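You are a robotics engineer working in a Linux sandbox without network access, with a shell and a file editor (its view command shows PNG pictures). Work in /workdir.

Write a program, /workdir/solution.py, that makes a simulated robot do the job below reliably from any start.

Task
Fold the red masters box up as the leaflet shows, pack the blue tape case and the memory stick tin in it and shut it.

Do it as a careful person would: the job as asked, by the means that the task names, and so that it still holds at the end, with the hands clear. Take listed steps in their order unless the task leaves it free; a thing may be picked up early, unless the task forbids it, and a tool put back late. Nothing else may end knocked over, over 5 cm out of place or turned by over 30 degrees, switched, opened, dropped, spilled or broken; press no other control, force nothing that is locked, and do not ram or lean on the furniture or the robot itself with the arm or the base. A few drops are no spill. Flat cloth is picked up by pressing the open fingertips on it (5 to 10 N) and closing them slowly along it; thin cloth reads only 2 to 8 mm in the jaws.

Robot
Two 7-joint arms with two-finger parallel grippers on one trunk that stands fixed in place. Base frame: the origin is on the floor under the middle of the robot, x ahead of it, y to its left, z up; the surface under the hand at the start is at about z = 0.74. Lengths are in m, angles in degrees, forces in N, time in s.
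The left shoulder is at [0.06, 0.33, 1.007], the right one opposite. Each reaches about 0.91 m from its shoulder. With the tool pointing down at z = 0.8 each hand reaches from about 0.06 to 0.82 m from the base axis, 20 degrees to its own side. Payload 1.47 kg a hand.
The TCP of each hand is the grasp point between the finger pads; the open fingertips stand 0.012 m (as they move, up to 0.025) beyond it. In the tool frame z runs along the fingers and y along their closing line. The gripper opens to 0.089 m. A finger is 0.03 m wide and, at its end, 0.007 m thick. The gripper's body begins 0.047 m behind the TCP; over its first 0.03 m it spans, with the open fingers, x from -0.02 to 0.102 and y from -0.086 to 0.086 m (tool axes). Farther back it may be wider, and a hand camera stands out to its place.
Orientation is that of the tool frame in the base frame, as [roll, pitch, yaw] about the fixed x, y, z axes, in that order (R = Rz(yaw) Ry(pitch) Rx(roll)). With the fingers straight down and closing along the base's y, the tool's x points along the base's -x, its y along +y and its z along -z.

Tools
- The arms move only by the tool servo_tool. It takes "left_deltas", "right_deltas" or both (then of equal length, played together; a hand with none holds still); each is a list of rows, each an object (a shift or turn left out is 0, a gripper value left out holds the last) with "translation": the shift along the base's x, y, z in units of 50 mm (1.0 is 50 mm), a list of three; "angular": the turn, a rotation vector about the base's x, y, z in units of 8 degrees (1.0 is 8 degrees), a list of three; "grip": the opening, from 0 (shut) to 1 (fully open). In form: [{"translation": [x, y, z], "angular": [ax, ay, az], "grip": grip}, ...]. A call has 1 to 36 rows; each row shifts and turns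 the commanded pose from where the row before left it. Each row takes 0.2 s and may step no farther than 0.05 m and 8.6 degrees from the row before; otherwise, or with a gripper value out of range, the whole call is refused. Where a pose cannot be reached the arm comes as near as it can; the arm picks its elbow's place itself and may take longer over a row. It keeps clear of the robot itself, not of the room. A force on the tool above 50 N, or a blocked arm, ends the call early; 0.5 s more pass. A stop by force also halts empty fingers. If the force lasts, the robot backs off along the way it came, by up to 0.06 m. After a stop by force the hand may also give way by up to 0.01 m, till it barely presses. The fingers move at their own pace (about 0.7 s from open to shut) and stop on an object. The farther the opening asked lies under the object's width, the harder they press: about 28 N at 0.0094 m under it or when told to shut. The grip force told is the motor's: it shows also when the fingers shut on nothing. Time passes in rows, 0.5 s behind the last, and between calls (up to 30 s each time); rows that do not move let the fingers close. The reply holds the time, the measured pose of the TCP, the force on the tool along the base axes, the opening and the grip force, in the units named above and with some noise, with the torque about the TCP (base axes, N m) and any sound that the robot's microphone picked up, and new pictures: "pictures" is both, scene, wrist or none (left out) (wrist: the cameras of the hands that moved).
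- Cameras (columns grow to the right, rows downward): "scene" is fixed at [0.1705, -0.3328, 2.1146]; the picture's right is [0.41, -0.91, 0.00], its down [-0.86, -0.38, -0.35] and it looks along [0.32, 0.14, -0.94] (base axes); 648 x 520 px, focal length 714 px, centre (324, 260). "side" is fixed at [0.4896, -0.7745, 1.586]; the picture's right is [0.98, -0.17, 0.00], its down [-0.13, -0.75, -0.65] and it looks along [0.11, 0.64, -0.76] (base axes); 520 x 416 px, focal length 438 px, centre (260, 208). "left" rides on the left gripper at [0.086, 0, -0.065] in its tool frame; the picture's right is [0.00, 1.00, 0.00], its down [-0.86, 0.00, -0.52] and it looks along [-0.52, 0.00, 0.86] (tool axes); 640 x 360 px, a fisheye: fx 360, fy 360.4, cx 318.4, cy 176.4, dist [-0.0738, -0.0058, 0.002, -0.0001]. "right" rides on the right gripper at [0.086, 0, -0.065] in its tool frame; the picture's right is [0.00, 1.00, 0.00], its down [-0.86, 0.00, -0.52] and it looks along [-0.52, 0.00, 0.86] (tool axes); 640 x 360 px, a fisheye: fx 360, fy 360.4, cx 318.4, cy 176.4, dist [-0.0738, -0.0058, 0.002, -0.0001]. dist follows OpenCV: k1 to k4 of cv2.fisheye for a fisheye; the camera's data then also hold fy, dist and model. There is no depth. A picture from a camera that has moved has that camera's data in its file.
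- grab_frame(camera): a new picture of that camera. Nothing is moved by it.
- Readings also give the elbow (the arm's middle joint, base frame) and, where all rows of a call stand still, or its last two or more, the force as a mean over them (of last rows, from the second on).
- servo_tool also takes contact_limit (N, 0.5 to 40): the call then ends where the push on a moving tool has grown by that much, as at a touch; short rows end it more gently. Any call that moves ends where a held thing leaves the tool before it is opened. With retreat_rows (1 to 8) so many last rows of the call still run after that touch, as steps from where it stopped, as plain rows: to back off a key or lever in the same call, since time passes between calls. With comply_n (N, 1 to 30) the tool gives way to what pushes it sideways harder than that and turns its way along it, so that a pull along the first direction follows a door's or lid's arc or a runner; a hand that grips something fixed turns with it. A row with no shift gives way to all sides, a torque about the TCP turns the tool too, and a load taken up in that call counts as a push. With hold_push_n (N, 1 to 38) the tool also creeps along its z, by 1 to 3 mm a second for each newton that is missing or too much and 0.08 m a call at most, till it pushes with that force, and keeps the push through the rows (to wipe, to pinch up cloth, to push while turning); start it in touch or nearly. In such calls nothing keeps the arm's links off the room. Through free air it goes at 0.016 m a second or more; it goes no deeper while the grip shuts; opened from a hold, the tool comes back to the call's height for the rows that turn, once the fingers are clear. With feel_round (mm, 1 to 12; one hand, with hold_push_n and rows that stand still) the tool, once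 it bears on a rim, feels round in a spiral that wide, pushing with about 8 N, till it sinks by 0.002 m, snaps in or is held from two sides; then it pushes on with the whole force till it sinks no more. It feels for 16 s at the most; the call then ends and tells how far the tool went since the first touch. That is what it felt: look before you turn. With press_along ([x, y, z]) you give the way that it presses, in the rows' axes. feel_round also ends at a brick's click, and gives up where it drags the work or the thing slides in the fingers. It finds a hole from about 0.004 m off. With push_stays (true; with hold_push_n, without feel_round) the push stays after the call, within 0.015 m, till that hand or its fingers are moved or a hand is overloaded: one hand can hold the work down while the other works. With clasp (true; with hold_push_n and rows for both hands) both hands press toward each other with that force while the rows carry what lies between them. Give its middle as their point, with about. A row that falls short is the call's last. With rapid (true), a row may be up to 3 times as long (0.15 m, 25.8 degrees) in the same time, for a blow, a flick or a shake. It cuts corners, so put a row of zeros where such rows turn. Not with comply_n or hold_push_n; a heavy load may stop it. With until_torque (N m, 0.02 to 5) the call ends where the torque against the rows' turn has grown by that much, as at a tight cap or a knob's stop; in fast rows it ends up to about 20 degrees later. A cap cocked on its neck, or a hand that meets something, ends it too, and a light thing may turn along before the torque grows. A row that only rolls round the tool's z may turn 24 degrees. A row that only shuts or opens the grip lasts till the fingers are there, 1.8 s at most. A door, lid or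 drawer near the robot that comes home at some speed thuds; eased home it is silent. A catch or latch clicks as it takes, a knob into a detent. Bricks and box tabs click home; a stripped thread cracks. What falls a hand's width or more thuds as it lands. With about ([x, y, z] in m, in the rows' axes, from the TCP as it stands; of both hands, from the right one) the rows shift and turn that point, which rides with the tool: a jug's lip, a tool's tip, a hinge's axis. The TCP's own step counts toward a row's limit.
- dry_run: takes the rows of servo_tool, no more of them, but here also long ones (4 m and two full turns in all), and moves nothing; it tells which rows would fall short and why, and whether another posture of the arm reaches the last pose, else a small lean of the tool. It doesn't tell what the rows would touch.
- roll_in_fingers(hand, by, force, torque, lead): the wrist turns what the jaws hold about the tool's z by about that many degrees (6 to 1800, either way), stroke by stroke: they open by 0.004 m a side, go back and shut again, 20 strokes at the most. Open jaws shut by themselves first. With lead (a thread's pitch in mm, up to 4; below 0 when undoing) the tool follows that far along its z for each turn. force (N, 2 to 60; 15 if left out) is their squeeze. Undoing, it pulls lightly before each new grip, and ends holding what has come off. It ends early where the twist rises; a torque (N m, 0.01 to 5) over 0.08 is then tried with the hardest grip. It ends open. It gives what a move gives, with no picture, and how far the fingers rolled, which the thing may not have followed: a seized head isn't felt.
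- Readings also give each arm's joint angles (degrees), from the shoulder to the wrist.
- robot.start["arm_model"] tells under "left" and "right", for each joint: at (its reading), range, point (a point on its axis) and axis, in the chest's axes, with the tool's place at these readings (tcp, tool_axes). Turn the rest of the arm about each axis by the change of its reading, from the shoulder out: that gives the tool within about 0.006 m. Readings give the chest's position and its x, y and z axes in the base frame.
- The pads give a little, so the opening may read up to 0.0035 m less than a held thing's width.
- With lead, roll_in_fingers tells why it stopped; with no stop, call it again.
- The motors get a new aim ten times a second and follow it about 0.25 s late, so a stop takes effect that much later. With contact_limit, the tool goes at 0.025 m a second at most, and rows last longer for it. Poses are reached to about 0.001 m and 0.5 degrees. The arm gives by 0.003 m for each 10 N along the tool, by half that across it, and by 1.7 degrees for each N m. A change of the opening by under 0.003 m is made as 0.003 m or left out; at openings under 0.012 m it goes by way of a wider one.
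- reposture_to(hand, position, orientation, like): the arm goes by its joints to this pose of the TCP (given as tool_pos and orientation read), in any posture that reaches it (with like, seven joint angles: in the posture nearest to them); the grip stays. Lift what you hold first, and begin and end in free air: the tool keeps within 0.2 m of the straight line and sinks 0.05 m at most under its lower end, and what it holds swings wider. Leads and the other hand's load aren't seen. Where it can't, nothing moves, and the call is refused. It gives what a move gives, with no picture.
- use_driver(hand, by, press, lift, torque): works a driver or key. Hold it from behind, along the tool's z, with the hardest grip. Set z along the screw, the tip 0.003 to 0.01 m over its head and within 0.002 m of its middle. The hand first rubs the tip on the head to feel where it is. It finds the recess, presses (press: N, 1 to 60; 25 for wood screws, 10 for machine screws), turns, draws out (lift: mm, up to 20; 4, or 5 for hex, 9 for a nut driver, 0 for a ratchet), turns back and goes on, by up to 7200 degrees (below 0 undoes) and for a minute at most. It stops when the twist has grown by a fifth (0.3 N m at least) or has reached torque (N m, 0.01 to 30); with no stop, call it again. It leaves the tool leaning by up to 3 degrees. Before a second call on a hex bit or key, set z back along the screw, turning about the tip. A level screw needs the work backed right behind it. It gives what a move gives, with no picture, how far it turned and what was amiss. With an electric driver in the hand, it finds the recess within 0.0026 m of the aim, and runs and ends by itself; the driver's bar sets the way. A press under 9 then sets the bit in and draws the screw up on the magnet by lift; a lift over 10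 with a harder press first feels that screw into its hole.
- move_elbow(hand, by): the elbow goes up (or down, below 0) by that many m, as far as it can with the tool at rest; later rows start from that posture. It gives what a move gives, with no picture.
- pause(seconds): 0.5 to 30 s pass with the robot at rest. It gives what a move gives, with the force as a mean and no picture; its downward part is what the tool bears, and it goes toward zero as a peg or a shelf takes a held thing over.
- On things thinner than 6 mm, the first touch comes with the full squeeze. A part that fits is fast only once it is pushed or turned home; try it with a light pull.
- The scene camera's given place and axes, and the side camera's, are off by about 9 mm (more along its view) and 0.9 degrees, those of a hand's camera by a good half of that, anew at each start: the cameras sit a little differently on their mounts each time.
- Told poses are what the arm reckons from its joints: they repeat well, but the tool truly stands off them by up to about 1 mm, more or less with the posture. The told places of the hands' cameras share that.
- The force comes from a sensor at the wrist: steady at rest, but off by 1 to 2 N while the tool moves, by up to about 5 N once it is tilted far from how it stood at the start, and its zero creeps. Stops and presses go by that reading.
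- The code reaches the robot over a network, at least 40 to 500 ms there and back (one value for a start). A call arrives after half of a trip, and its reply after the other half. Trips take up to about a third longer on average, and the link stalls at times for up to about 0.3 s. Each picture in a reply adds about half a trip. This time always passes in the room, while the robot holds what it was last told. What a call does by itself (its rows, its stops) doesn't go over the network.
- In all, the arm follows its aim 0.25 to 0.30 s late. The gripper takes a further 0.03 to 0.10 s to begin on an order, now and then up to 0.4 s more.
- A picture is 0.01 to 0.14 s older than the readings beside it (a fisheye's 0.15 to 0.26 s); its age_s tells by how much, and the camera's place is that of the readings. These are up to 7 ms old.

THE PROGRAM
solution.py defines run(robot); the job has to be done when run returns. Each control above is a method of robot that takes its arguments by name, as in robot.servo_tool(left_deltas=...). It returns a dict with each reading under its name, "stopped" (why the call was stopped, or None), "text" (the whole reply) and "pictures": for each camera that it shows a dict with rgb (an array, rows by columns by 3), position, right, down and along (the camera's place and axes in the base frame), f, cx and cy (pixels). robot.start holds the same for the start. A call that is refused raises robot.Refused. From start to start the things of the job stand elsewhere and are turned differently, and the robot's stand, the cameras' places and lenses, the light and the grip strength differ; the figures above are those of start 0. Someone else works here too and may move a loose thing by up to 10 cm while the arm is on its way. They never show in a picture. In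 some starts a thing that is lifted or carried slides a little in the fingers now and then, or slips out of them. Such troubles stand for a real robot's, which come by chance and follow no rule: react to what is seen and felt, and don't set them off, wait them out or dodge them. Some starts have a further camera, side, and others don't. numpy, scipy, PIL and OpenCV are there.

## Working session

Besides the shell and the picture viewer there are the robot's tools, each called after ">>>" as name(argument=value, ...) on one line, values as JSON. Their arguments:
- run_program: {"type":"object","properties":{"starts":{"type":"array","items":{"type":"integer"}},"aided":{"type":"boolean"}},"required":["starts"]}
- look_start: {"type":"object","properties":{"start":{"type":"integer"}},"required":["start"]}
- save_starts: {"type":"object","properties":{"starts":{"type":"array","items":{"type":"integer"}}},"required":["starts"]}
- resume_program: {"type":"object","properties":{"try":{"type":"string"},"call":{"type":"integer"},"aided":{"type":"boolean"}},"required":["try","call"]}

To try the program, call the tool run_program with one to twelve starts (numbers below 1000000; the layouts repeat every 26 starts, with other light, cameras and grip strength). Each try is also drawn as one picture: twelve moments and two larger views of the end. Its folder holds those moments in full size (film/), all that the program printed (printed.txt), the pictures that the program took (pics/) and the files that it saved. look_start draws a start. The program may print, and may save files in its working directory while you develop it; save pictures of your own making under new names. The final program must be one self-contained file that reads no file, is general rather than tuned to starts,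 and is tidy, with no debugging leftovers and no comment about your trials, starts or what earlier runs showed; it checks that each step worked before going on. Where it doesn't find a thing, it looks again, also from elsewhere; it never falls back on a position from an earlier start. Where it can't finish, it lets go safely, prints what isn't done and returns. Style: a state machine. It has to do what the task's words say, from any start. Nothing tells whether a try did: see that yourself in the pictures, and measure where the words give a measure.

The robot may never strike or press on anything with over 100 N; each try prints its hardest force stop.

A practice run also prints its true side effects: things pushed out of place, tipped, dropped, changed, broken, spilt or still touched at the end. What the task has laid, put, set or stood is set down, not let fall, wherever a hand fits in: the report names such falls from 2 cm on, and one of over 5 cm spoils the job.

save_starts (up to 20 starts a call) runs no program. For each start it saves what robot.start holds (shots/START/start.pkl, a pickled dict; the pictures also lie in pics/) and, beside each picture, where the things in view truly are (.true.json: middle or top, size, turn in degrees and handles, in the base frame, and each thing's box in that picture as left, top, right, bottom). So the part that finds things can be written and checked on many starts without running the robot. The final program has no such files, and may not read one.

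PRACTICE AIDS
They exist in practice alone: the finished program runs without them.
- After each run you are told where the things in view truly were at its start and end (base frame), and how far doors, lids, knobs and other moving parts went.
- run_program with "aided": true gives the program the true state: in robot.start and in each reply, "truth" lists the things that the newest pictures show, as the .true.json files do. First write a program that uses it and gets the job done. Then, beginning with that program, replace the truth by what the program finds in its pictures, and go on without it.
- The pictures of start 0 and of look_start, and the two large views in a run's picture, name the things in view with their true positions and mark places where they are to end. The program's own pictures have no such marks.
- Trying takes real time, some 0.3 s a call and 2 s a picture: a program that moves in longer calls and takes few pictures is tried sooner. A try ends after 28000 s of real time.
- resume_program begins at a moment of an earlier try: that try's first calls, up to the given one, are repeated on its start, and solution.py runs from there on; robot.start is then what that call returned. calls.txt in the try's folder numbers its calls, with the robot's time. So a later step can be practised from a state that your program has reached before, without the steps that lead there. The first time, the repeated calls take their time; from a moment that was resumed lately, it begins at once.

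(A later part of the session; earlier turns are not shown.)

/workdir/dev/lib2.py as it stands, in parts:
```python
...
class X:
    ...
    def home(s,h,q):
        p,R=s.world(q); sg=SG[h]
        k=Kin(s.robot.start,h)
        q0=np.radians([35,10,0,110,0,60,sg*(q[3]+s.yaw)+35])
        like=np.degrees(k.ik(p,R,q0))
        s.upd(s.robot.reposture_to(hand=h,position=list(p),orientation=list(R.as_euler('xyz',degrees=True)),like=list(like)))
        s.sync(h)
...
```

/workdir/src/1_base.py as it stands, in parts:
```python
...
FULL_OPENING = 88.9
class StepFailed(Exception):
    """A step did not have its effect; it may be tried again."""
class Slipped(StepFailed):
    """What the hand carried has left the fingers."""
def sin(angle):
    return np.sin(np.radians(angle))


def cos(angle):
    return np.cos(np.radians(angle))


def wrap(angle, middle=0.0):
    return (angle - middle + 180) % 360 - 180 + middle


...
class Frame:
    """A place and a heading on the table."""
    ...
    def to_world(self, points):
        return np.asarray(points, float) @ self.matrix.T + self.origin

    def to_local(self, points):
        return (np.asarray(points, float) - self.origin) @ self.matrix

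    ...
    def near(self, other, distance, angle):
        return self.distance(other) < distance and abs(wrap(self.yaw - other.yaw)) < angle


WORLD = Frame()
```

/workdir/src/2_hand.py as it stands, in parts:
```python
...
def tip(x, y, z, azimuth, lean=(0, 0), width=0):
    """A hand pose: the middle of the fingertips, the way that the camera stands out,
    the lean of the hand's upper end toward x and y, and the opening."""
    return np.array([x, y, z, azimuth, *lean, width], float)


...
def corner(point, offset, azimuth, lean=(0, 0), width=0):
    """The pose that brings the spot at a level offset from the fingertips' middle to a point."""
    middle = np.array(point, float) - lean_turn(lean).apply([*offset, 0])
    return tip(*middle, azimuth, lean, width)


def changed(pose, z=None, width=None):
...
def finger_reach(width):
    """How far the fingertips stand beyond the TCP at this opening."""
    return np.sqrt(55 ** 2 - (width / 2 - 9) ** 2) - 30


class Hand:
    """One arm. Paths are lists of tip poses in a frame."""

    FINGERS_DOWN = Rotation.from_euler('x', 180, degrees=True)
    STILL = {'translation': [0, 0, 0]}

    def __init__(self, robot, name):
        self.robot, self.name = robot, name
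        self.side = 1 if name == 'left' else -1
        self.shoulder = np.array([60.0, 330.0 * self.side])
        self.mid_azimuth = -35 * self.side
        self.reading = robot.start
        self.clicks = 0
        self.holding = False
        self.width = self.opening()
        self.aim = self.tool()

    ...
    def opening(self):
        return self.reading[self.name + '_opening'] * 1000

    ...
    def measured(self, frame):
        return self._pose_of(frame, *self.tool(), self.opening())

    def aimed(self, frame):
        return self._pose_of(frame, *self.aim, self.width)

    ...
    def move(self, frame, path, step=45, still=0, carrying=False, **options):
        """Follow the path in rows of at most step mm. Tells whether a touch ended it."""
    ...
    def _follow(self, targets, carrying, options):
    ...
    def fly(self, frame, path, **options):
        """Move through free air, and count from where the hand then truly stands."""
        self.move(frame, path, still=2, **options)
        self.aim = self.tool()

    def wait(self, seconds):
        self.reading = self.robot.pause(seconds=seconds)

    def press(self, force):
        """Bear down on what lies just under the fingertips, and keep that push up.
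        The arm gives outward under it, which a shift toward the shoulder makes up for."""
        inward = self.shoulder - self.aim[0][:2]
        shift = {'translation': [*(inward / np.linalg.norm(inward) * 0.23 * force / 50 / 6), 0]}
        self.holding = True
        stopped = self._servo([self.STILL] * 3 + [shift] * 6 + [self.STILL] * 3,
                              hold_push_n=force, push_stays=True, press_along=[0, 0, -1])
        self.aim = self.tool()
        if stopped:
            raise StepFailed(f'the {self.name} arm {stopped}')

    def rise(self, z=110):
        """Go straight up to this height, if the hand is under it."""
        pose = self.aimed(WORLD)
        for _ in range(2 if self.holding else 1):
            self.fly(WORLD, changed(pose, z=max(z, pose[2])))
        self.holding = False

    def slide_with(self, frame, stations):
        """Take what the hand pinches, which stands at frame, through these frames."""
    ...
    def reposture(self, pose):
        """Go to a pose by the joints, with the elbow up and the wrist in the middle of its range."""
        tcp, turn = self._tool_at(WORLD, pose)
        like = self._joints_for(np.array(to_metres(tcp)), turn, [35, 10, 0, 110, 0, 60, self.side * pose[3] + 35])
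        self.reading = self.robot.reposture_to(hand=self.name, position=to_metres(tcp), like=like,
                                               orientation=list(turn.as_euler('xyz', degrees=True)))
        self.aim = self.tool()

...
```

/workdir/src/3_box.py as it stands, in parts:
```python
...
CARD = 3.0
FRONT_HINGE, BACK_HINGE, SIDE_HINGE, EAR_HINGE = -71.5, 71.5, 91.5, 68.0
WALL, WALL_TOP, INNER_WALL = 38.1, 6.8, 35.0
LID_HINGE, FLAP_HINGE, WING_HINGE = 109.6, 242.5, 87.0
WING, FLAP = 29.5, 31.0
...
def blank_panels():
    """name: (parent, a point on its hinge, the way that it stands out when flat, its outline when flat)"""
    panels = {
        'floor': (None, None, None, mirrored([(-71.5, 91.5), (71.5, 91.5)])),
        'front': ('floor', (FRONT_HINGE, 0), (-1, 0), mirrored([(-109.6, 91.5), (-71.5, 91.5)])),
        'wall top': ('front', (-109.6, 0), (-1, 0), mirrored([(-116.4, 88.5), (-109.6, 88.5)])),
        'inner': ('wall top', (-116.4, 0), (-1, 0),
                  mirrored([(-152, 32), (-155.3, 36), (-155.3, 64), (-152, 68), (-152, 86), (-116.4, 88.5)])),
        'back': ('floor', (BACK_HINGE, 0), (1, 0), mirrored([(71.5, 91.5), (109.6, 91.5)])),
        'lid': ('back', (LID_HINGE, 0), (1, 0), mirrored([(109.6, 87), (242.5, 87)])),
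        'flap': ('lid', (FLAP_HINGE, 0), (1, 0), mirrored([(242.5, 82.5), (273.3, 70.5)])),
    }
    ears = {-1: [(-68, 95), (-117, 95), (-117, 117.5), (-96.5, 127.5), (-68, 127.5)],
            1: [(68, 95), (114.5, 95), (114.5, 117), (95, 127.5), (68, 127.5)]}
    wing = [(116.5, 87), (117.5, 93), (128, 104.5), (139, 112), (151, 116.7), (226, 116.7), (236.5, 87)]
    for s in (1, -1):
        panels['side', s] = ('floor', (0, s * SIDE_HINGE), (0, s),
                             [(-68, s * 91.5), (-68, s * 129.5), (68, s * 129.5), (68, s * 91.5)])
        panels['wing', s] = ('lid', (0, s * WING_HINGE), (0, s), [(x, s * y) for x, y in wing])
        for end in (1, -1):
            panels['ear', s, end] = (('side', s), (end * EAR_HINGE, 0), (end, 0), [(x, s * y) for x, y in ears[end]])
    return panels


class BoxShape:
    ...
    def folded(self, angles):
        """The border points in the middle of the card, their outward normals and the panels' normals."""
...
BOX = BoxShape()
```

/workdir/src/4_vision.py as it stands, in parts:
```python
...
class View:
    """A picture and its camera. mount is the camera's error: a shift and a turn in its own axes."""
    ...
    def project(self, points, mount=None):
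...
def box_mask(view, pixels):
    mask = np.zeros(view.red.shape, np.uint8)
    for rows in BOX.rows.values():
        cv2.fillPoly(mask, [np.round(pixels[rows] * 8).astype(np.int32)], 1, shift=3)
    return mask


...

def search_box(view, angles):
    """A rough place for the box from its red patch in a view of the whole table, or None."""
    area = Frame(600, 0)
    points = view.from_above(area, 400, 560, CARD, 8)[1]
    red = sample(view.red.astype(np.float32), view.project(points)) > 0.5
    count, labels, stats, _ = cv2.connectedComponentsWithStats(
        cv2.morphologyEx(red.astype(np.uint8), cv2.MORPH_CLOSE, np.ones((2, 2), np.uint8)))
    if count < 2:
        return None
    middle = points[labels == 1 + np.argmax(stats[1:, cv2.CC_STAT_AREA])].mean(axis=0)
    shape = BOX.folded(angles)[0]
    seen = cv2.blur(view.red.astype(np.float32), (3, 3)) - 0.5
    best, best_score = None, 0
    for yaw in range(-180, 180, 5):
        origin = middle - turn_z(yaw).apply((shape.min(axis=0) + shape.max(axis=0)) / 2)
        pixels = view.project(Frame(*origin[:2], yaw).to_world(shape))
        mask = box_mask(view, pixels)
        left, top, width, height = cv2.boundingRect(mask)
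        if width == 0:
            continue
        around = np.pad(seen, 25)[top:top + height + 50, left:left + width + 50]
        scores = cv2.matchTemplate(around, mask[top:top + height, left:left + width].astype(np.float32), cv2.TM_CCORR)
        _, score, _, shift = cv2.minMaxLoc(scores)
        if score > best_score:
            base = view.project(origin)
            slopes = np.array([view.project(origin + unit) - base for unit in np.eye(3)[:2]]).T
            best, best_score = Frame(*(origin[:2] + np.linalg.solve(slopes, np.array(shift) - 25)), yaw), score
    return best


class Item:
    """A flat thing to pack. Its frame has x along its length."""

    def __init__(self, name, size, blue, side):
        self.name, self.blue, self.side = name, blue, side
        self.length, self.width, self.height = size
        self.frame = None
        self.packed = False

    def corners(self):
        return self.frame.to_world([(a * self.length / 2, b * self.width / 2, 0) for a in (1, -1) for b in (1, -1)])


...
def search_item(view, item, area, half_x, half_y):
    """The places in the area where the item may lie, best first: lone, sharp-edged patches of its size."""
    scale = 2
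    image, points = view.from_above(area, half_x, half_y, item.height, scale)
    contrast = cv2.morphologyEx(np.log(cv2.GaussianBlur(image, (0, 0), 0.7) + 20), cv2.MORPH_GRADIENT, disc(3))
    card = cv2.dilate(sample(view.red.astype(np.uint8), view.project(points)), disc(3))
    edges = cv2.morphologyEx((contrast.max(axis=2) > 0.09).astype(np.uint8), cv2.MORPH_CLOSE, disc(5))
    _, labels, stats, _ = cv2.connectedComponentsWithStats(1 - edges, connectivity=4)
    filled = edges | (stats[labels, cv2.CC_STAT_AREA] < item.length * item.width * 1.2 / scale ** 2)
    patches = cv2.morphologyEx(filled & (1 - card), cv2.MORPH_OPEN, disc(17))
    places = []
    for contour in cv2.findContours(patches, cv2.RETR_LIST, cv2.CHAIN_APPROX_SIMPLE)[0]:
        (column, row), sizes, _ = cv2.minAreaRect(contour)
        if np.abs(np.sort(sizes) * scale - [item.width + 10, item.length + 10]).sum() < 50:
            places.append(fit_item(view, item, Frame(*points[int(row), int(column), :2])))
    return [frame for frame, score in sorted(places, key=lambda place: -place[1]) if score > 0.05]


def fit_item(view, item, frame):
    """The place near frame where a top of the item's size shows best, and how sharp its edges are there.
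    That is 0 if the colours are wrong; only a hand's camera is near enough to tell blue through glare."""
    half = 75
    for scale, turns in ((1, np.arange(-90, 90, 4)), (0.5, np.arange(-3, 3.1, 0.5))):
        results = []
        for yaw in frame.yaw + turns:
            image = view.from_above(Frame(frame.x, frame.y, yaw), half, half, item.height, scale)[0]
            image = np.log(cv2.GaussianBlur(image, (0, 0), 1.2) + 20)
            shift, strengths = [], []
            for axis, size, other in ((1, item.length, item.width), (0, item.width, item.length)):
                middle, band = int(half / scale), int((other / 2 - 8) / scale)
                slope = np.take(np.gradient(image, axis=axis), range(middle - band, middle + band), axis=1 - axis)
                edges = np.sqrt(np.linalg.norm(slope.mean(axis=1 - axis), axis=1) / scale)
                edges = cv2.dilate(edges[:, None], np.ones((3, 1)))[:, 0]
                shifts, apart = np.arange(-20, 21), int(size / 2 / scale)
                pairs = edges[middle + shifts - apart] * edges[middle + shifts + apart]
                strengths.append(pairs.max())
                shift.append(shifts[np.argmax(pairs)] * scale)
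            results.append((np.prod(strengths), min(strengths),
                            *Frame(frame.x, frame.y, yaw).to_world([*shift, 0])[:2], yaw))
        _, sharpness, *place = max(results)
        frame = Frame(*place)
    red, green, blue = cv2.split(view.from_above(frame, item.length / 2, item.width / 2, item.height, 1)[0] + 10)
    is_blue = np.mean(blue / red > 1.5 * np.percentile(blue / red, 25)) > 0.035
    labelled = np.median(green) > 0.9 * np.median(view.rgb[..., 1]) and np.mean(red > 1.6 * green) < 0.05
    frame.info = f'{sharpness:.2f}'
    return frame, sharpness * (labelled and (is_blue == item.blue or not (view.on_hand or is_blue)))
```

View /workdir/start0/pics/000_side.png

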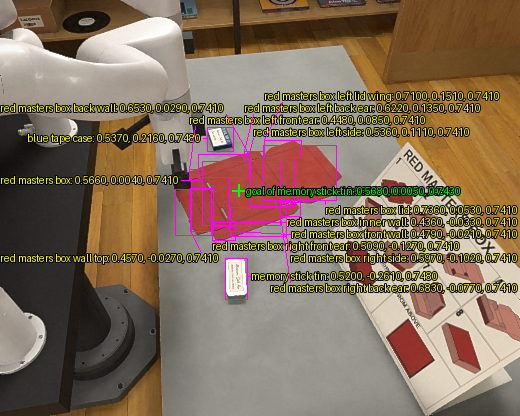

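```bash
cd /workdir
python3 - <<'E'
s=open('src/2_hand.py').read()
s=s.replace('''class Hand:
    """One arm.''','''def widened(pose, width):
    """An upright pose with another opening and the same TCP."""
    return changed(pose, pose[2] + finger_reach(pose[6]) - finger_reach(width), width)


class Hand:
    """One arm.''')
s=s.replace('''    def wait(self, seconds):''','''    def travel(self, frame, pose, height=110):
        """Go up to this height at least, across, and down to a pose in free air."""
        here = self.aimed(frame)
        self.fly(frame, [changed(here, max(here[2], height)), changed(pose, max(pose[2], height)), pose])

    def lower(self, frame, pose):
        """Come down from above to a pose between things, gently on the last part."""
        above = changed(pose, max(55, pose[2] + 15))
        self.travel(frame, above, min(110, max(above[2], self.aimed(frame)[2])))
        if self.move(frame, pose, still=2, contact_limit=7):
            raise StepFailed(f'the {self.name} hand met something on its way down')

    def grip(self, width):
        self._follow([(*self.aim, width)] * 3, False, {})

    def park(self):
        if self.aimed(WORLD)[1] * self.side < 440 or self.aimed(WORLD)[2] < 210:
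            self.rise()
            self.travel(WORLD, self.parking, 150)

    def wait(self, seconds):''')
s=s.replace("        self.reading = robot.start\n","        self.parking = tip(300, 450 * self.side, 220, 90 * self.side)\n        self.reading = robot.start\n")
s=s.replace('''    def press(self, force):
        """Bear down on what lies just under the fingertips, and keep that push up.
        The arm gives outward under it, which a shift toward the shoulder makes up for."""
        inward = self.shoulder - self.aim[0][:2]
        shift = {'translation': [*(inward / np.linalg.norm(inward) * 0.23 * force / 50 / 6), 0]}
''','''    def press(self, force, give=0.23):
        """Bear down on what lies just under the fingertips, and keep that push up. The arm gives
        outward under it (mm for each N), which a shift toward the shoulder makes up for."""
        inward = self.shoulder - self.aim[0][:2]
        shift = {'translation': [*(inward / np.linalg.norm(inward) * give * force / 50 / 6), 0]}
''')
open('src/2_hand.py','w').write(s)
s=open('src/3_box.py').read()
s=s.replace("'floor': (None, None, None,","'floor': (None, (BACK_HINGE, 0), (-1, 0),")
open('src/3_box.py','w').write(s)
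s=open('src/4_vision.py').read()
s=s.replace("    frame.info = f'{sharpness:.2f}'\n","")
s=s.replace("    return [frame for frame, score in sorted(places, key=lambda place: -place[1]) if score > 0.05]","    least = 0.15 if view.on_hand else 0.05\n    return [frame for frame, sharpness in sorted(places, key=lambda place: -place[1]) if sharpness > least]")
s=s.replace('''    def __init__(self, name, size, blue, side):
        self.name, self.blue, self.side = name, blue, side
''','''    def __init__(self, name, size, blue):
        self.name, self.blue = name, blue
''').replace("        self.packed = False\n","")
s=s.replace('''def search_box(view, angles):''','''def scan_angle(view, frame, angles, name, choices):
    """The fold angle of one panel, out of these, at which the box covers the most red and the least else."""
    evidence = np.where(view.red, 1.0, -1.0 * (view.rgb.max(axis=2) > 60))
    scores = [np.sum(evidence * box_mask(view, view.project(frame.to_world(BOX.folded({**angles, name: angle})[0]))))
              for angle in choices]
    return choices[int(np.argmax(scores))]


def search_box(view, angles):''')
open('src/4_vision.py','w').write(s)
E
cat > src/5_folding.py <<'E'


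# ---------------------------------------------------------------- folding moves, in the box's frame

def lift_edge(hand, box, hinge, out, length, azimuth):
    """Raise a panel that lies flat: push a pad against its free edge, and follow the edge upward."""
    push = 15

    def pad(distance, z):
        return corner([*(hinge + out * distance), z], out * 20, azimuth, out * 7, 40)

    def height():
        return hand.measured(box)[2] - pad(0, 0)[2]

    distance, z = length + 6, -1.5
    hand.lower(box, pad(distance, 4))
    free = hand.force(box)
    for advance in [8] + [4] * 8:
        hand.move(box, pad(distance, z), step=3, still=2)
        force = hand.force(box) - free
        z = max(-6, z + np.clip((force[2] - 5) * 0.4, -1.5, 1.5))
        if force[:2] @ out > push - 1.5:
            break
        distance -= advance if advance > 4 else min(advance, push - force[:2] @ out)
    else:
        raise StepFailed('the pad found no edge to push')
    ground, reached = height(), 0
    z += 0.4 * np.clip(force[2], 0, 5)
    for angle in (7, 15, 24, 34, 45, 56):
        felt = (hand.force(box) - free)[:2] @ out
        if felt < 4:
            break
        z += max(0, length * sin(angle) - height() + ground)
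        distance -= np.clip(push * cos(angle) - felt + 1, -2, 6) + length * (cos(reached) - cos(angle))
        reached = angle
        hand.move(box, pad(distance, z), step=3, still=2)
    hand.move(box, [pad(length + 6, length * 0.7), pad(length + 10, 45)], step=15)
    if reached < 34:
        raise StepFailed('the edge slipped off the pad')


def overfold(hand, box, hinge, out, length, azimuth, top):
    """Push a raised panel over to the angle top with the shut fingers, and hold it till its crease has set."""
    half = abs(out @ [cos(azimuth), sin(azimuth)]) * 8 + 7

    def finger(distance, z):
        return tip(*(hinge + out * (distance + half)), z, azimuth)

    def behind(angle, radius=length - 7):
        return finger(radius * cos(angle) + 1.5 * sin(angle), 1.5 + radius * sin(angle) - 1.5 * cos(angle))

    hand.lower(box, finger(length + 6, 4))
    free = hand.force(box)
    hand.move(box, [finger(length - 4, 4), finger(length * cos(45) - 4, 8), finger(length * cos(65) - 3, 16)], step=4)
    height = behind(top, length)[2]
    end = finger(length * cos(top) - 6, height)
    hand.move(box, [behind(angle) for angle in np.linspace(90, top - 15, 5)] + [end], step=6, still=4)
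    for _ in range(3):
        short = hand.measured(box)[2] - height
        if short < 0.5:
            break
        end[2] -= short
        hand.move(box, end, still=3)
    hand.wait(3)
    resisted = np.linalg.norm(hand.force(box) - free)
    hand.move(box, [behind(angle) for angle in np.linspace(top - 10, 70, 5)] + [finger(18, 30), finger(28, 70)], step=10)
    if resisted < 1.5:
        raise StepFailed('the panel got away from the finger')


def fold_ear(hand, box, side, end):
    """Sweep an ear of a standing side inward, well past square."""
    def behind(angle, z=None):
        along, normal = np.array([end * cos(angle), -side * sin(angle)]), np.array([end * sin(angle), side * cos(angle)])
        place = [end * EAR_HINGE, side * 93] + 28 * along + (1.5 + np.abs(normal) @ [7, 15]) * normal
        return tip(*place, z or np.interp(angle, [60, 110, 130], [6, 14, 7]), 90 * side)

    hand.lower(box, behind(-55))
    hand.move(box, [behind(angle) for angle in range(-45, 146, 10)], still=12)
    hand.move(box, [behind(angle) for angle in range(125, 59, -20)] + [behind(60, 70)])


def square_side(hand, box, side):
    """Nudge a side inward till its ears stand on the floor."""
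    hand.lower(box, tip(0, side * 122, 30, 90 * side))
    hand.move(box, tip(0, side * 103, 30, 90 * side), step=2, contact_limit=4)
    hand.move(box, [tip(0, side * 122, 32, 90 * side), tip(0, side * 130, 70, 90 * side)])


def strip_point(folds, distance, offset=1.5):
    """A point (x, z) on the outer face of the inner wall, for the three fold angles of the front strip."""
    point, angle = np.array([FRONT_HINGE, 1.5]), 0
    for fold, length in zip(folds, (WALL, WALL_TOP, distance)):
        angle += fold
        point = point + length * np.array([-cos(angle), sin(angle)])
    return point + offset * np.array([-sin(angle), -cos(angle)])


def raise_front(hand, box):
    """Raise the flat front strip. One finger lifts its edge a little by friction, the other gets under it."""
    def fingers(x, z, drop=0, twist=0, lean=0):
        return corner([x - 25 * abs(sin(twist)), 0, z - drop * 22 / 51], (15, 0), -twist,
                      (lean, -np.degrees(np.arcsin(drop / 51))), 44)

    def under(angle):
        if angle > 70:
            x, z = strip_point((angle, 0, 0), 17)
            return fingers(x + 4, z, lean=-20)
        lean, depth = np.interp(angle, [10, 30], [0, 20]), np.interp(angle, [10, 50], [8, 18])
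        x, z = strip_point((angle, 0, 0), INNER_WALL + 0.6)
        return fingers(x + depth * sin(lean) + np.interp(angle, [10, 30], [6, 4]), z - depth * cos(lean), lean=-lean)

    hand.lower(box, fingers(-160, 4, twist=5))
    free = hand.force(box)
    hand.move(box, fingers(-160, -2, twist=5), step=2, still=2)
    ground, x = hand.measured(box)[2] - 0.3, -149
    for _ in range(5):
        hand.move(box, fingers(x, ground, twist=5), step=3, still=2)
        missing = 8 + (hand.force(box) - free)[0]
        if missing < 1.5:
            break
        x += min(4, missing)
    else:
        raise StepFailed('the finger found no edge to push')
    hand.move(box, fingers(x + 1, ground + 15, 11, 5), step=3, still=1)
    hand.move(box, [fingers(x + 1, ground + 15, 11, twist) for twist in (2.5, 0, -2.5, -5)], still=1)
    hand.move(box, [fingers(x + 1, ground + 5, 0, -5), fingers(x + 1, ground + 5)], step=5, still=1)
    hand.move(box, [under(angle) for angle in (15, 20, 25, 30, 40, 50, 60, 70, 80, 90)], step=6, still=3)
    hand.move(box, [under(angle) for angle in (70, 50, 35)] + [fingers(-165, 45), fingers(-165, 90)], step=15)


def crease_wall_top(hand, box):
    """Push the raised strip upright and over, and press on it next to the wall so that the first crease sets."""
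    def finger(x, z):
        return tip(x - 7, 0, z, -90)

    start = strip_point((30, 0, 0), 21)
    hand.lower(box, finger(-155, start[1]))
    hand.move(box, [finger(*strip_point((angle, 0, 0), 21)) for angle in range(30, 91, 10)], step=10)
    hand.move(box, [finger(*point) for point in ((-58, 67), (-48, 62), (-42, 54), (-39, 46), (-38, 42), (-52, 44))], step=5)
    hand.move(box, finger(-52, 30), step=2, contact_limit=25)
    hand.wait(3)
    hand.move(box, [finger(-52, 50), finger(-60, 70), finger(-75, 95)], step=8)


def roll_inner_wall(hand, box):
    """Draw the inner wall down and against the front wall between the pads, then press its tabs home."""
    def pad(x, z, lean, width=None):
        width = width or (x + 75) / cos(lean)
        return corner([x, 0, z], (width / 2, 0), -90, (lean, 0), width)

    hand.travel(box, pad(-80, 85, -20, 40), 85)
    hand.move(box, [pad(*strip_point((53, 57, 24), 21, 6), -20, 40)]
              + [pad(*strip_point((angle, 57, 24), 21), -20, 40) for angle in (60, 70, 80, 88)], step=8, still=1)
    hand.move(box, [pad(-45, 41, -20), pad(-45, 32, -15), pad(-45, 22, -8), pad(-47, 12, 0)], step=3, still=2)
    for x, z in ((-52, 11), (-56, 14), (-60, 18), (-63, 21), (-66, 25), (-66, 12)):
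        hand.move(box, pad(x, z, 0), step=2, still=1)
    hand.move(box, tip(-68, 0, 12, -90), still=3)
    hand.grip(40)
    hand.rise(60)
    hand.fly(box, tip(-66, 0, 55, -90))
    hand.move(box, tip(-66, 0, 30, -90), step=2, contact_limit=15)
    hand.rise(70)


def crease_back_wall(hand, box):
    """With the front wall in the fingers, tip the tray up about the back wall's crease and down again."""
    x, y, z, azimuth = hand.aimed(box)[:4]
    path = [corner([BACK_HINGE + (1.5 - z) * -sin(angle), y, 1.5 + (z - 1.5) * cos(angle)], (BACK_HINGE - x, 0),
                   azimuth, (angle, 0)) for angle in range(0, 61, 5)]
    hand.move(box, path, step=15, still=5, carrying=True)
    hand.move(box, path[::-1], step=15, still=1, carrying=True)


def lid_point(back, lid, distance):
    """A point (x, z) on the lid's outer face."""
    angle = back + lid
    return np.array([BACK_HINGE + WALL * cos(back) + distance * cos(angle) + 1.5 * sin(angle),
                     1.5 + WALL * sin(back) + distance * sin(angle) - 1.5 * cos(angle)])


def swing_lid(pusher, guide, box, start):
    """Swing the lid over. The guide holds the front wall down, and the flap slides down its finger into the box."""
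    def finger(point, lean=15):
        return corner([point[0], 0, point[1]], (-15, 0), 0, (lean, 0))

    def under_edge(back):
        return lid_point(back, 0, 134.4) - 25 * np.array([sin(15), cos(15)])

    guide.lower(box, tip(-73, 0, 47, 180, (-10, 0)))
    guide.press(15, give=0)
    pusher.lower(box, finger(under_edge(start) + [20, -5]))
    pusher.move(box, [finger(under_edge(back)) for back in np.arange(start, 76, 5)]
                + [finger(lid_point(89, lid, 110)) for lid in (0, 10, 20)], step=10)
    pusher.move(box, [finger(lid_point(90, lid, 110)) for lid in (30, 40, 50, 60)], step=6)
    if pusher.move(box, [finger(lid_point(90, lid, 110)) for lid in (65, 70, 75, 78, 81)], step=4, contact_limit=14):
        raise StepFailed('the lid jams')
    guide.move(box, [tip(-76, 0, 47, 180, (-10, 0)), tip(-95, 0, 52, 180, (-10, 0)), tip(-150, 0, 90, 180, (-10, 0))], step=5)
    guide.park()
    pusher.move(box, [finger(lid_point(90, lid, 110), lean) for lid, lean in ((84, 9), (87, 4), (89, 0), (92, 0))],
                step=4, contact_limit=20)
    pusher.wait(3)
    pusher.move(box, finger(lid_point(90, 90, 110) + [0, 15], 0), step=3)
E
cat > src/6_job.py <<'E'


# ---------------------------------------------------------------- the job

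TRAY_PLACE = Frame(500, 140, 0)
LID_PLACE = Frame(510, -30, 90)
TAPE_ASIDE, TAPE_READY, TIN_READY = Frame(520, 440, 90), Frame(500, -195, 90), Frame(500, -320, 90)
TABLE = Frame(510, 0)
SIDES = {('side', 1): 8, ('side', -1): 8}


class Job:
    """What is known of the things, and one method for each state. A state looks first and skips what is done."""

    def __init__(self, robot):
        self.robot = robot
        self.left, self.right = Hand(robot, 'left'), Hand(robot, 'right')
        self.hands = {1: self.left, -1: self.right}
        self.fixed_cameras = [name for name in ('scene', 'side') if name in robot.start['pictures']]
        self.mounts = {name: np.zeros(6) for name in ('left', 'right', 'scene', 'side')}
        self.tape, self.tin = Item('tape case', (80, 57, 16), True), Item('tin', (94, 44, 17), False)
        self.box, self.angles = None, {}

    # looking

    def view(self, camera):
        return View(self.robot.grab_frame(camera=camera)['pictures'][camera], self.mounts[camera])

    def view_from(self, hand, frame, pose):
        hand.travel(frame, pose)
        return self.view(hand.name)

    def clear_hands(self):
        for hand in sorted(self.hands.values(), key=lambda hand: hand.holding):
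            hand.park()

    def find_box(self):
        """Search the whole table for the box."""
        self.clear_hands()
        for camera in self.fixed_cameras:
            view = self.view(camera)
            frame = search_box(view, self.angles)
            if frame:
                frame, _, count, _ = fit_box([view], frame, self.angles)
                if count > 60:
                    self.box = frame
                    return
        raise StepFailed('the box is not to be seen')

    def fit(self, views, loose=None, reaches=(14, 7, 4, 3)):
        frame, angles, count, share = fit_box(views, self.box, self.angles, loose, reaches=reaches)
        if count < 40 or share < 0.55:
            raise StepFailed('the box does not look as expected')
        self.box, self.angles = frame, angles

    def overview(self, hand):
        """A view along the box from over its front, with the other hand out of the way."""
        self.hands[-hand.side].park()
        return self.view_from(hand, self.box, tip(-50, 0, 190, 180, width=FULL_OPENING))

    def measure_box(self, hand, loose=None):
        """Measure the box, and search for it anew if it has been moved."""
        try:
            self.fit([self.overview(hand)], loose)
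        except StepFailed:
            self.find_box()
            self.fit([self.overview(hand)], loose, reaches=(40, 20, 10, 5, 3))

    def guesses(self, item):
        if item.frame:
            yield item.frame
        self.clear_hands()
        for camera in self.fixed_cameras:
            yield from search_item(self.view(camera), item, TABLE, 230, 560)[:3]
        yield from (Frame(490, y) for y in (400, 270, 140, 10, -120, -250, -380))

    def find_item(self, item):
        """Look where the item was, then where the fixed cameras show its like, then all along the table."""
        for guess in self.guesses(item):
            hand = self.hands[1 if guess.y > 0 else -1]
            self.hands[-hand.side].park()
            pose = tip(min(guess.x, 560), guess.y + 15 * hand.side, 150, 90 * hand.side, width=FULL_OPENING)
            places = search_item(self.view_from(hand, WORLD, pose), item, Frame(*pose[:2]), 200, 160)
            if places:
                item.frame = places[0]
                return hand
        raise StepFailed(f'the {item.name} is not to be seen')

    # handling the items

    def pick(self, item):
        """Grip the item across its width, looking at it again from just above."""
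        for _ in range(4):
            hand = self.find_item(item)
            for _ in range(2):
                azimuth = item.frame.yaw + 180 * round((50 * hand.side - item.frame.yaw) / 180)
                pose = tip(item.frame.x, item.frame.y, 3, azimuth, width=item.width)
                hand.travel(WORLD, changed(pose, 55, item.width + 28), 55)
                frame, sharpness = fit_item(self.view(hand.name), item, item.frame)
                if sharpness < 0.15:
                    break
                moved, item.frame = frame.distance(item.frame), frame
                if moved < 6:
                    pose[:2] = frame.x, frame.y
                    hand.lower(WORLD, widened(pose, item.width + 28))
                    hand.grip(item.width - 7)
                    self.check_grip(hand, item)
                    return hand
        raise StepFailed(f'the {item.name} does not lie still')

    def check_grip(self, hand, item):
        if abs(hand.opening() - item.width + 1) > 4:
            raise Slipped(f'the {item.name} is not in the fingers')

    def carry(self, hand, item, goal, floor=0):
        """Take the item low over the table to goal, set it down and let go."""
        start = hand.aimed(WORLD)
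        azimuth = goal.yaw + 180 * round((np.clip(start[3], -80, 80) - goal.yaw) / 180)
        end = tip(goal.x, goal.y, start[2] + floor, azimuth, width=hand.width)
        item.frame = None
        hand.move(WORLD, changed(start, start[2] + 48), step=12, carrying=True)
        hand.move(WORLD, changed(end, start[2] + 48), step=25, carrying=True)
        self.check_grip(hand, item)
        hand.move(WORLD, changed(end, end[2] - 4), carrying=True, contact_limit=5)
        if hand.measured(WORLD)[2] > end[2] + 12:
            raise StepFailed(f'the {item.name} met something on its way down')
        hand.grip(item.width + 14)
        hand.rise()
        item.frame = goal

    def put_aside(self, item, goal):
        self.carry(self.pick(item), item, goal)
        self.find_item(item)
        if item.frame.distance(goal) > 25:
            raise StepFailed(f'the {item.name} is not where it was put')

    # handling the box

    def hold_box(self, holder, pose, loose=None):
        """Press the box on the table with one hand, and measure it again with the other."""
        self.measure_box(holder, loose)
        holder.lower(self.box, pose)
        holder.press(35)

    def look_beside(self, hand, side, loose=None):
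        self.fit([self.view_from(hand, self.box, tip(30, 130 * side, 170, 90 * side, width=FULL_OPENING))], loose)

    def pinch(self, hand, pose, thickness):
        hand.lower(self.box, widened(pose, 36))
        hand.grip(0)
        if abs(hand.opening() - thickness) > 3:
            raise StepFailed('the wall is not in the fingers')

    def fold_side(self, worker, side):
        holder, name = self.hands[-worker.side], ('side', side)
        hinge, out = np.array([0, side * SIDE_HINGE]), np.array([0, side])
        self.hold_box(holder, tip(0, -50 * side, 7, -90 * side, width=55))
        self.look_beside(worker, side)
        if self.angles.get(name, 0) < 17:
            lift_edge(worker, self.box, hinge, out, WALL, 0)
            self.angles[name] = 28
        overfold(worker, self.box, hinge, out, WALL, 90 * side, 148)
        self.angles.update({name: 87, ('ear', side, 1): -20, ('ear', side, -1): -20})
        worker.park()
        self.measure_box(holder, {name: 10, ('ear', side, 1): 15, ('ear', side, -1): 15})

    def fold_ears(self, side):
        worker, holder = self.hands[side], self.hands[-side]
        self.hold_box(holder, tip(0, -40 * side, 7, -90 * side, width=55))
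        self.look_beside(worker, side)
        for end in (-1, 1):
            fold_ear(worker, self.box, side, end)
            self.angles['ear', side, end] = 83
        square_side(worker, self.box, side)
        worker.park()
        self.measure_box(holder, SIDES)

    # the states

    def survey(self):
        """Find the blank, and learn from its outline how the hands' cameras sit on their mounts."""
        for hand in self.hands.values():
            hand.reposture(hand.parking)
            hand.fly(WORLD, hand.parking)
            self.mounts[hand.name][:] = 0
        self.find_box()
        middle, views = Frame(*self.box.to_world([60, 0, 0])[:2]), []
        for hand in (self.right, self.left):
            for x, y, azimuth in ((-50, 110, 90), (-160, 20, 185), (-110, -30, 250))[:2 + (hand is self.left)]:
                views.append(self.view_from(hand, middle, tip(x, y * hand.side, 200, azimuth * hand.side, width=FULL_OPENING)))
            hand.park()
        self.box = fit_box(views, self.box, {}, reaches=(40, 20, 10))[0]
        self.box, _, count, share = fit_box(views, self.box, {}, calibrate=True, reaches=(14, 7, 4, 3))
        if count < 400 or share < 0.7:
            raise StepFailed('the views of the blank do not agree')

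    def make_room(self):
        self.find_item(self.tape)
        if self.tape.frame.distance(TAPE_ASIDE) > 25:
            self.put_aside(self.tape, TAPE_ASIDE)
        self.find_item(self.tin)
        if self.tin.corners()[:, 1].max() > -255:
            self.put_aside(self.tin, TIN_READY)

    def fold_first_side(self):
        self.fold_side(self.left, 1 if cos(self.box.yaw) > 0 else -1)

    def move_blank(self):
        """Slide the blank by its standing side to where both hands reach all round it."""
        side = max((1, -1), key=lambda side: self.angles.get(('side', side), 0))
        self.measure_box(self.left)
        self.box = Frame(self.box.x, self.box.y, wrap(self.box.yaw, 120))
        stations = [Frame(500, 80, self.box.yaw), Frame(500, 80, 0)] if self.box.yaw > 60 else []
        self.pinch(self.left, tip(0, side * 92, 14, -180 if self.box.yaw > 100 else 0), CARD)
        self.left.slide_with(self.box, stations + [TRAY_PLACE])
        self.box = TRAY_PLACE
        self.left.grip(30)
        self.measure_box(self.left)
        if not self.box.near(TRAY_PLACE, 15, 6):
            raise StepFailed('the blank did not follow the hand')

    def fold_second_side(self):
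        side = min((1, -1), key=lambda side: self.angles.get(('side', side), 0))
        self.fold_side(self.hands[side], side)

    def fold_right_ears(self):
        self.fold_ears(-1)

    def fold_left_ears(self):
        self.fold_ears(1)

    def fold_front(self):
        self.hold_box(self.left, tip(30, 40, 11, 90, (0, 18), 25))
        self.look_beside(self.right, -1)
        raise_front(self.right, self.box)
        self.angles['front'] = 44
        crease_wall_top(self.right, self.box)
        self.angles.update({'front': 53, 'wall top': 57, 'inner': 24})
        self.right.clicks = 0
        roll_inner_wall(self.right, self.box)
        if self.right.clicks < 2:
            raise StepFailed('the tabs did not click')
        self.angles.update({'front': 89, 'wall top': 85, 'inner': 95})
        self.right.park()
        self.measure_box(self.left, SIDES)

    def fetch_tape(self):
        self.put_aside(self.tape, TAPE_READY)

    def fold_back_wall(self):
        self.measure_box(self.right)
        self.pinch(self.right, tip(-68, 30, 18, -90), 8.5)
        self.right.slide_with(self.box, [LID_PLACE])
        self.box = LID_PLACE
        crease_back_wall(self.right, self.box)
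        self.right.grip(36)
        self.angles['back'] = 22
        self.measure_box(self.right, {'back': 10, 'lid': 4})

    def fold_wings_and_flap(self):
        holder, worker, back = self.right, self.left, self.angles['back']

        def on_lid(angle):
            return corner([BACK_HINGE + 88 * cos(angle), 0, 5 + 88 * sin(angle)], (-7, 0), -90, (-28, 0))

        holder.travel(self.box, on_lid(back + 15))
        holder.move(self.box, [on_lid(angle) for angle in np.linspace(back + 15, 0, 6)], step=6, still=2)
        holder.press(35, give=0)
        self.angles['floor'] = back
        self.fit([self.view_from(worker, self.box, tip(260, 0, 170, 0, width=FULL_OPENING))], {'floor': 10, 'back': 10})
        for side in (1, -1):
            hinge, out = np.array([190, side * WING_HINGE]), np.array([0, side])
            worker.travel(self.box, tip(300, side * 110, 70, 0), 70)
            lift_edge(worker, self.box, hinge, out, WING, 0)
            overfold(worker, self.box, hinge, out, WING, 0, 160)
            self.angles['wing', side] = 90
            worker.travel(self.box, tip(300, side * 110, 70, 0), 70)
        hinge, out = np.array([FLAP_HINGE, 0]), np.array([1, 0])
        lift_edge(worker, self.box, hinge, out, FLAP, -90)
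        overfold(worker, self.box, hinge, out, FLAP, 0, 132)
        self.angles.update({'flap': 77, 'floor': 0})
        worker.park()
        holder.rise()
        self.measure_box(holder, {'back': 10, 'lid': 4, 'flap': 10, ('wing', 1): 10, ('wing', -1): 10})

    def pack(self, item, y):
        self.measure_box(self.right, {'back': 5})
        self.carry(self.pick(item), item, Frame(*self.box.to_world([6, y, 0])[:2], self.box.yaw), CARD)

    def pack_tape(self):
        self.pack(self.tape, 36)

    def pack_tin(self):
        self.pack(self.tin, -40)

    def shut_lid(self):
        self.measure_box(self.right, {'back': 5})
        swing_lid(self.left, self.right, self.box, self.angles['back'])
        self.angles.update({'back': 88, 'lid': 93})
        self.measure_box(self.right, {'back': 5, 'lid': 5})

    def let_go(self):
        self.clear_hands()


STATES = ('survey', 'make_room', 'fold_first_side', 'move_blank', 'fold_second_side', 'fold_right_ears',
          'fold_left_ears', 'fold_front', 'fetch_tape', 'fold_back_wall', 'fold_wings_and_flap',
          'pack_tape', 'pack_tin', 'shut_lid')
ATTEMPTS = 1


def run(robot):
    job, state, attempt = Job(robot), 0, 1
    while state < len(STATES):
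        try:
            getattr(job, STATES[state])()
            state, attempt = state + 1, 1
        except (StepFailed, robot.Refused) as trouble:
            print(f'{STATES[state]}: {trouble}')
            job.let_go()
            if attempt == ATTEMPTS:
                print('Not done:', ', '.join(STATES[state:]).replace('_', ' '))
                return
            attempt += 1
    job.let_go()
    print('The box is folded, packed and shut.')
E
cat > dev/dbg.py <<'E'


# ======== debug layer
import pickle, traceback, sys as _sys, builtins
_LOG=open('log.txt','w')
np.set_printoptions(suppress=True,precision=1,linewidth=200)
def log(*a):
    _LOG.write(' '.join(str(x) for x in a)+'\n'); _LOG.flush()
def print(*a):
    log('>>',*a); builtins.print(*a)
SHORT={'left side':('LS',('side',1)),'right side':('RS',('side',-1)),'left front ear':('LF',('ear',1,-1)),'right front ear':('RF',('ear',-1,-1)),'left back ear':('LB',('ear',1,1)),'right back ear':('RB',('ear',-1,1)),'front wall':('FW','front'),'wall top':('WT','wall top'),'inner wall':('IW','inner'),'back wall':('BW','back'),'lid':('LID','lid'),'left lid wing':('LW',('wing',1)),'right lid wing':('RW',('wing',-1)),'lid flap':('FL','flap')}
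KEY={v[1]:(v[0],k) for k,v in SHORT.items()}
class Spy:
    def __init__(s,robot):
        s._r=robot; s.T={}; s.last={}; s.n=0; s.t=0; s.Refused=robot.Refused; s.start=robot.start; s._see(robot.start)
    def _see(s,r):
        s.t=r.get('time',s.t) or s.t
        for t in r.get('truth') or []: s.T[t['name'].replace('red masters box ','')]=t
    def __getattr__(s,k):
        f=getattr(s._r,k)
        def g(**kw):
            r=f(**kw); s.n+=1; s._see(r)
            if r.get('stopped') and 'as was asked' not in r['stopped'] and 'held thing left' not in r['stopped']: log('   STOP',s.n,r['stopped'][:160])
            for l in r['text'].split('\n'):
                if any(w in l for w in ('out of reach','heard','clear of')): log('   !',s.n,l[:160])
            return r
        return g
    def changes(s):
        return ' '.join(f"{v[0]}={s.T[n]['now']:.0f}" for n,v in SHORT.items() if n in s.T and abs(s.T[n]['now']-s.last.get(n,0))>0.9 and not s.last.update({n:s.T[n]['now']}))
    def frame(s):
        b=s.T.get('red masters box')
        return b and Frame(b['centre'][0]*1000,b['centre'][1]*1000,wrap(b['yaw']+90))
TRACE=set(); PEEK=set(); STOP_AFTER=None; AFTER=set(); KEEP=[]
def _caller():
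    f=_sys._getframe(2); names=[]
    while f: names.append(f.f_code.co_name); f=f.f_back
    return names
_move=Hand.move
def _tmove(self,frame,path,**kw):
    r=_move(self,frame,path,**kw); c=_caller()
    if c[0] in TRACE|PEEK:
        if c[0] in PEEK and SPY.T: SPY.grab_frame(camera=self.name)
        log('    ',c[0],SPY.n,'aim',np.atleast_2d(path)[-1][:3],'at',self.measured(frame)[:3],f'w{self.opening():.1f}','F',self.force(frame),'touch' if r else '',SPY.changes())
    return r
Hand.move=_tmove
_fit_box=fit_box
def fit_box(views,frame,angles,loose=None,**kw):
    r=_fit_box(views,frame,angles,loose,**kw); F=SPY.frame(); c=_caller()
    e=f'err {F.to_local(r[0].origin)[:2]} {wrap(r[0].yaw-F.yaw):.1f}' if F else f'at {r[0].x:.0f},{r[0].y:.0f},{r[0].yaw:.1f}'
    log('  fit',[n for n in c if n not in ('fit',)][0],SPY.n,e,r[2],f'{r[3]:.2f}',*[f"{KEY[k][0] if k in KEY else k}~{r[1][k]:.0f}" for k in loose or {}],'|',SPY.changes())
    KEEP.append(dict(n=SPY.n,views=[(v.lens,v.mount.copy()) for v in views],frame=(frame.x,frame.y,frame.yaw),angles=dict(angles),loose=loose,truth=dict(SPY.T),who=c[:4]))
    return r
def _wrap_after(name):
    f=globals()[name]
    def g(hand,*a,**k):
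        r=f(hand,*a,**k)
        if SPY.T and name in AFTER: SPY.grab_frame(camera='scene'); log('  after',name,SPY.n,SPY.changes())
        return r
    globals()[name]=g
for _n in ('lift_edge','overfold','fold_ear','square_side','raise_front','crease_wall_top','roll_inner_wall','crease_back_wall','swing_lid'): _wrap_after(_n)
def _wrap_state(name):
    f=getattr(Job,name)
    def g(self):
        log(f'[{name}] call {SPY.n} t={SPY.t:.0f}')
        r=f(self)
        if name==STOP_AFTER: raise SystemError('stop')
        return r
    setattr(Job,name,g)
for _n in STATES: _wrap_state(_n)
_run=run
def run(robot):
    global SPY
    SPY=Spy(robot)
    try: _run(SPY)
    except SystemError: pass
    except Exception: log(traceback.format_exc())
    if SPY.T: SPY.grab_frame(camera='scene'); log('END',' '.join(f"{v[0]}={SPY.T[n]['now']:.0f}" for n,v in SHORT.items() if n in SPY.T))
    log('calls',SPY.n,'t',SPY.t)
    pickle.dump(KEEP,open('fits.pkl','wb'))
E
cat > dev/c.py <<'E'
AFTER={'lift_edge','overfold','fold_ear','square_side','raise_front','crease_wall_top','roll_inner_wall','crease_back_wall','swing_lid'}
PEEK={'crease_wall_top'}
E
./B dev/dbg.py dev/c.py
```

```text
(no output)
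```

>>> run_program(starts=[25], aided=true)

```text
start 25: the program ran to its end; ended at 264 s after 112 calls; force stops 0; side effects: none; picture: runs/055_start25/film.png
truly, at the start (base frame, m): red masters box middle [0.56, -0.007, 0.741], turned -96.0 degrees; blue tape case middle [0.416, 0.279, 0.748], turned -84.0 degrees; red masters box inside top [0.562, -0.007, 0.743], turned -96.0 degrees; memory stick tin middle [0.495, -0.238, 0.748], turned -86.0 degrees; red masters box right front ear middle [0.458, -0.108, 0.741], turned to 0.0 degrees (shut 90.0, open 0.0); red masters box right side middle [0.549, -0.117, 0.741], turned to 0.0 degrees (shut 90.0, open 0.0); red masters box right back ear middle [0.639, -0.126, 0.741], turned to 0.0 degrees (shut 90.0, open 0.0); red masters box left front ear middle [0.479, 0.112, 0.741], turned to 0.0 degrees (shut 90.0, open 0.0); red masters box front wall middle [0.469, 0.002, 0.741], turned to -0.0 degrees (shut 90.0, open 0.0); red masters box wall top middle [0.447, 0.004, 0.741], turned to 0.0 degrees (shut 90.0, open 0.0); red masters box inner wall middle [0.425, 0.006, 0.741], turned to 0.0 degrees (shut 90.0, open 0.0); red masters box left side middle [0.571, 0.103, 0.741], turned to 0.0 degrees (shut 90.0, open 0.0); red masters box back wall middle [0.65, -0.016, 0.741], turned to 0.0 degrees (shut 90.0, open 0.0); red masters box right lid wing middle [0.728, -0.125, 0.741], turned to 0.0 degrees (shut 90.0, open 0.0); red masters box left back ear middle [0.66, 0.094, 0.741], turned to 0.0 degrees (shut 90.0, open 0.0); box leaflet middle [0.776, -0.38, 0.873], turned -74.0 degrees
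truly, at the end (base frame, m): red masters box middle [0.5, 0.14, 0.742], turned -90.0 degrees; blue tape case middle [0.52, 0.44, 0.748], turned -90.0 degrees; red masters box inside top [0.502, 0.14, 0.743], turned -90.0 degrees; memory stick tin middle [0.5, -0.322, 0.748], turned -90.0 degrees; red masters box front wall middle [0.409, 0.14, 0.742], turned to 0.1 degrees (shut 90.0, open 0.0); red masters box left side middle [0.5, 0.233, 0.761], turned to 86.2 degrees (shut 90.0, open 0.0); red masters box wall top middle [0.387, 0.141, 0.742], turned to 0.0 degrees (shut 90.0, open 0.0); red masters box left front ear middle [0.409, 0.238, 0.76], turned to -12.8 degrees (shut 90.0, open 0.0); red masters box inner wall middle [0.365, 0.141, 0.742], turned to -0.0 degrees (shut 90.0, open 0.0); red masters box right front ear middle [0.408, 0.03, 0.742], turned to 0.1 degrees (shut 90.0, open 0.0); red masters box right side middle [0.5, 0.03, 0.742], turned to 0.0 degrees (shut 90.0, open 0.0); red masters box back wall middle [0.591, 0.14, 0.742], turned to -0.2 degrees (shut 90.0, open 0.0); red masters box left back ear middle [0.589, 0.238, 0.76], turned to -12.9 degrees (shut 90.0, open 0.0); red masters box right back ear middle [0.59, 0.03, 0.742], turned to 0.0 degrees (shut 90.0, open 0.0); red masters box lid middle [0.676, 0.14, 0.742], turned to 0.2 degrees (shut 90.0, open 0.0); red masters box right lid wing middle [0.678, 0.039, 0.742], turned to 0.0 degrees (shut 90.0, open 0.0)
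truly, parts that move: red masters box right front ear turns from 90 (shut) to 0 (open) degrees: 0 at the start, 0 to 0.1 on the way, 0.1 at the end; red masters box right side turns from 90 (shut) to 0 (open) degrees: 0 at the start, 0 to 0 on the way, 0 at the end; red masters box right back ear turns from 90 (shut) to 0 (open) degrees: 0 at the start, 0 to 0 on the way, 0 at the end; red masters box left front ear turns from 90 (shut) to 0 (open) degrees: 0 at the start, -28.9 to 0 on the way, -12.8 at the end; red masters box front wall turns from 90 (shut) to 0 (open) degrees: -0 at the start, -0 to 0.1 on the way, 0.1 at the end; red masters box wall top turns from 90 (shut) to 0 (open) degrees: 0 at the start, 0 to 0 on the way, 0 at the end; red masters box inner wall turns from 90 (shut) to 0 (open) degrees: 0 at the start, 0 to 0 on the way, -0 at the end; red masters box left side turns from 90 (shut) to 0 (open) degrees: 0 at the start, 0 to 146.6 on the way, 86.2 at the end
```

```bash
cd /workdir && ./L
```

```text
/workdir/runs/055_start25
[survey] call 0 t=0
  fit find_box 5 err [-19.5 -17.4] 0.3 332 1.00 | 
  fit survey 22 err [-5.1  2.1] 0.4 653 0.39 | 
  fit survey 22 err [ 0.1 -0.3] 0.2 1527 0.93 | 
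[make_room] call 22 t=62
[fold_first_side] call 58 t=122
  fit measure_box 61 err [-1.4 -0.4] 0.2 276 1.00 | 
  fit look_beside 67 err [-0.7  0.7] 0.3 254 0.73 | 
  after lift_edge 82 LS=28
  after overfold 91 LS=86 LF=-13 LB=-13
  fit measure_box 97 err [-1.4 -0.3] 0.0 271 1.00 LS~85 LB~-20 LF~-13 | 
[move_blank] call 97 t=219
  fit measure_box 104 err [ 0.2 -0.4] 0.1 271 1.00 | 
Traceback (most recent call last):
  File "solution.py", line 1196, in run
    try: _run(SPY)
         ~~~~^^^^^
  File "solution.py", line 1112, in run
    getattr(job, STATES[state])()
    ~~~~~~~~~~~~~~~~~~~~~~~~~~~^^
  File "solution.py", line 1187, in g
    r=f(self)
  File "solution.py", line 1014, in move_blank
    self.measure_box(self.left)
    ~~~~~~~~~~~~~~~~^^^^^^^^^^^
  File "solution.py", line 860, in measure_box
    self.fit([self.overview(hand)], loose)
    ~~~~~~~~^^^^^^^^^^^^^^^^^^^^^^^^^^^^^^
  File "solution.py", line 847, in fit
    frame, angles, count, share = fit_box(views, self.box, self.angles, loose, reaches=reaches)
                                  ~~~~~~~^^^^^^^^^^^^^^^^^^^^^^^^^^^^^^^^^^^^^^^^^^^^^^^^^^^^^^
  File "solution.py", line 1170, in fit_box
    r=_fit_box(views,frame,angles,loose,**kw); F=SPY.frame(); c=_caller()
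  File "solution.py", line 486, in fit_box
    values += np.linalg.solve(slopes.T @ (slopes * weights[:, None]) + np.diag(1.0 / spread ** 2),
numpy._core._exceptions._UFuncOutputCastingError: Cannot cast ufunc 'add' output from dtype('float64') to dtype('int64') with casting rule 'same_kind'

END LS=86 RS=0 LF=-13 RF=0 LB=-13 RB=0 FW=0 WT=0 IW=-0 BW=-0 LID=0 LW=0 RW=0 FL=0
calls 112 t 263.6
```

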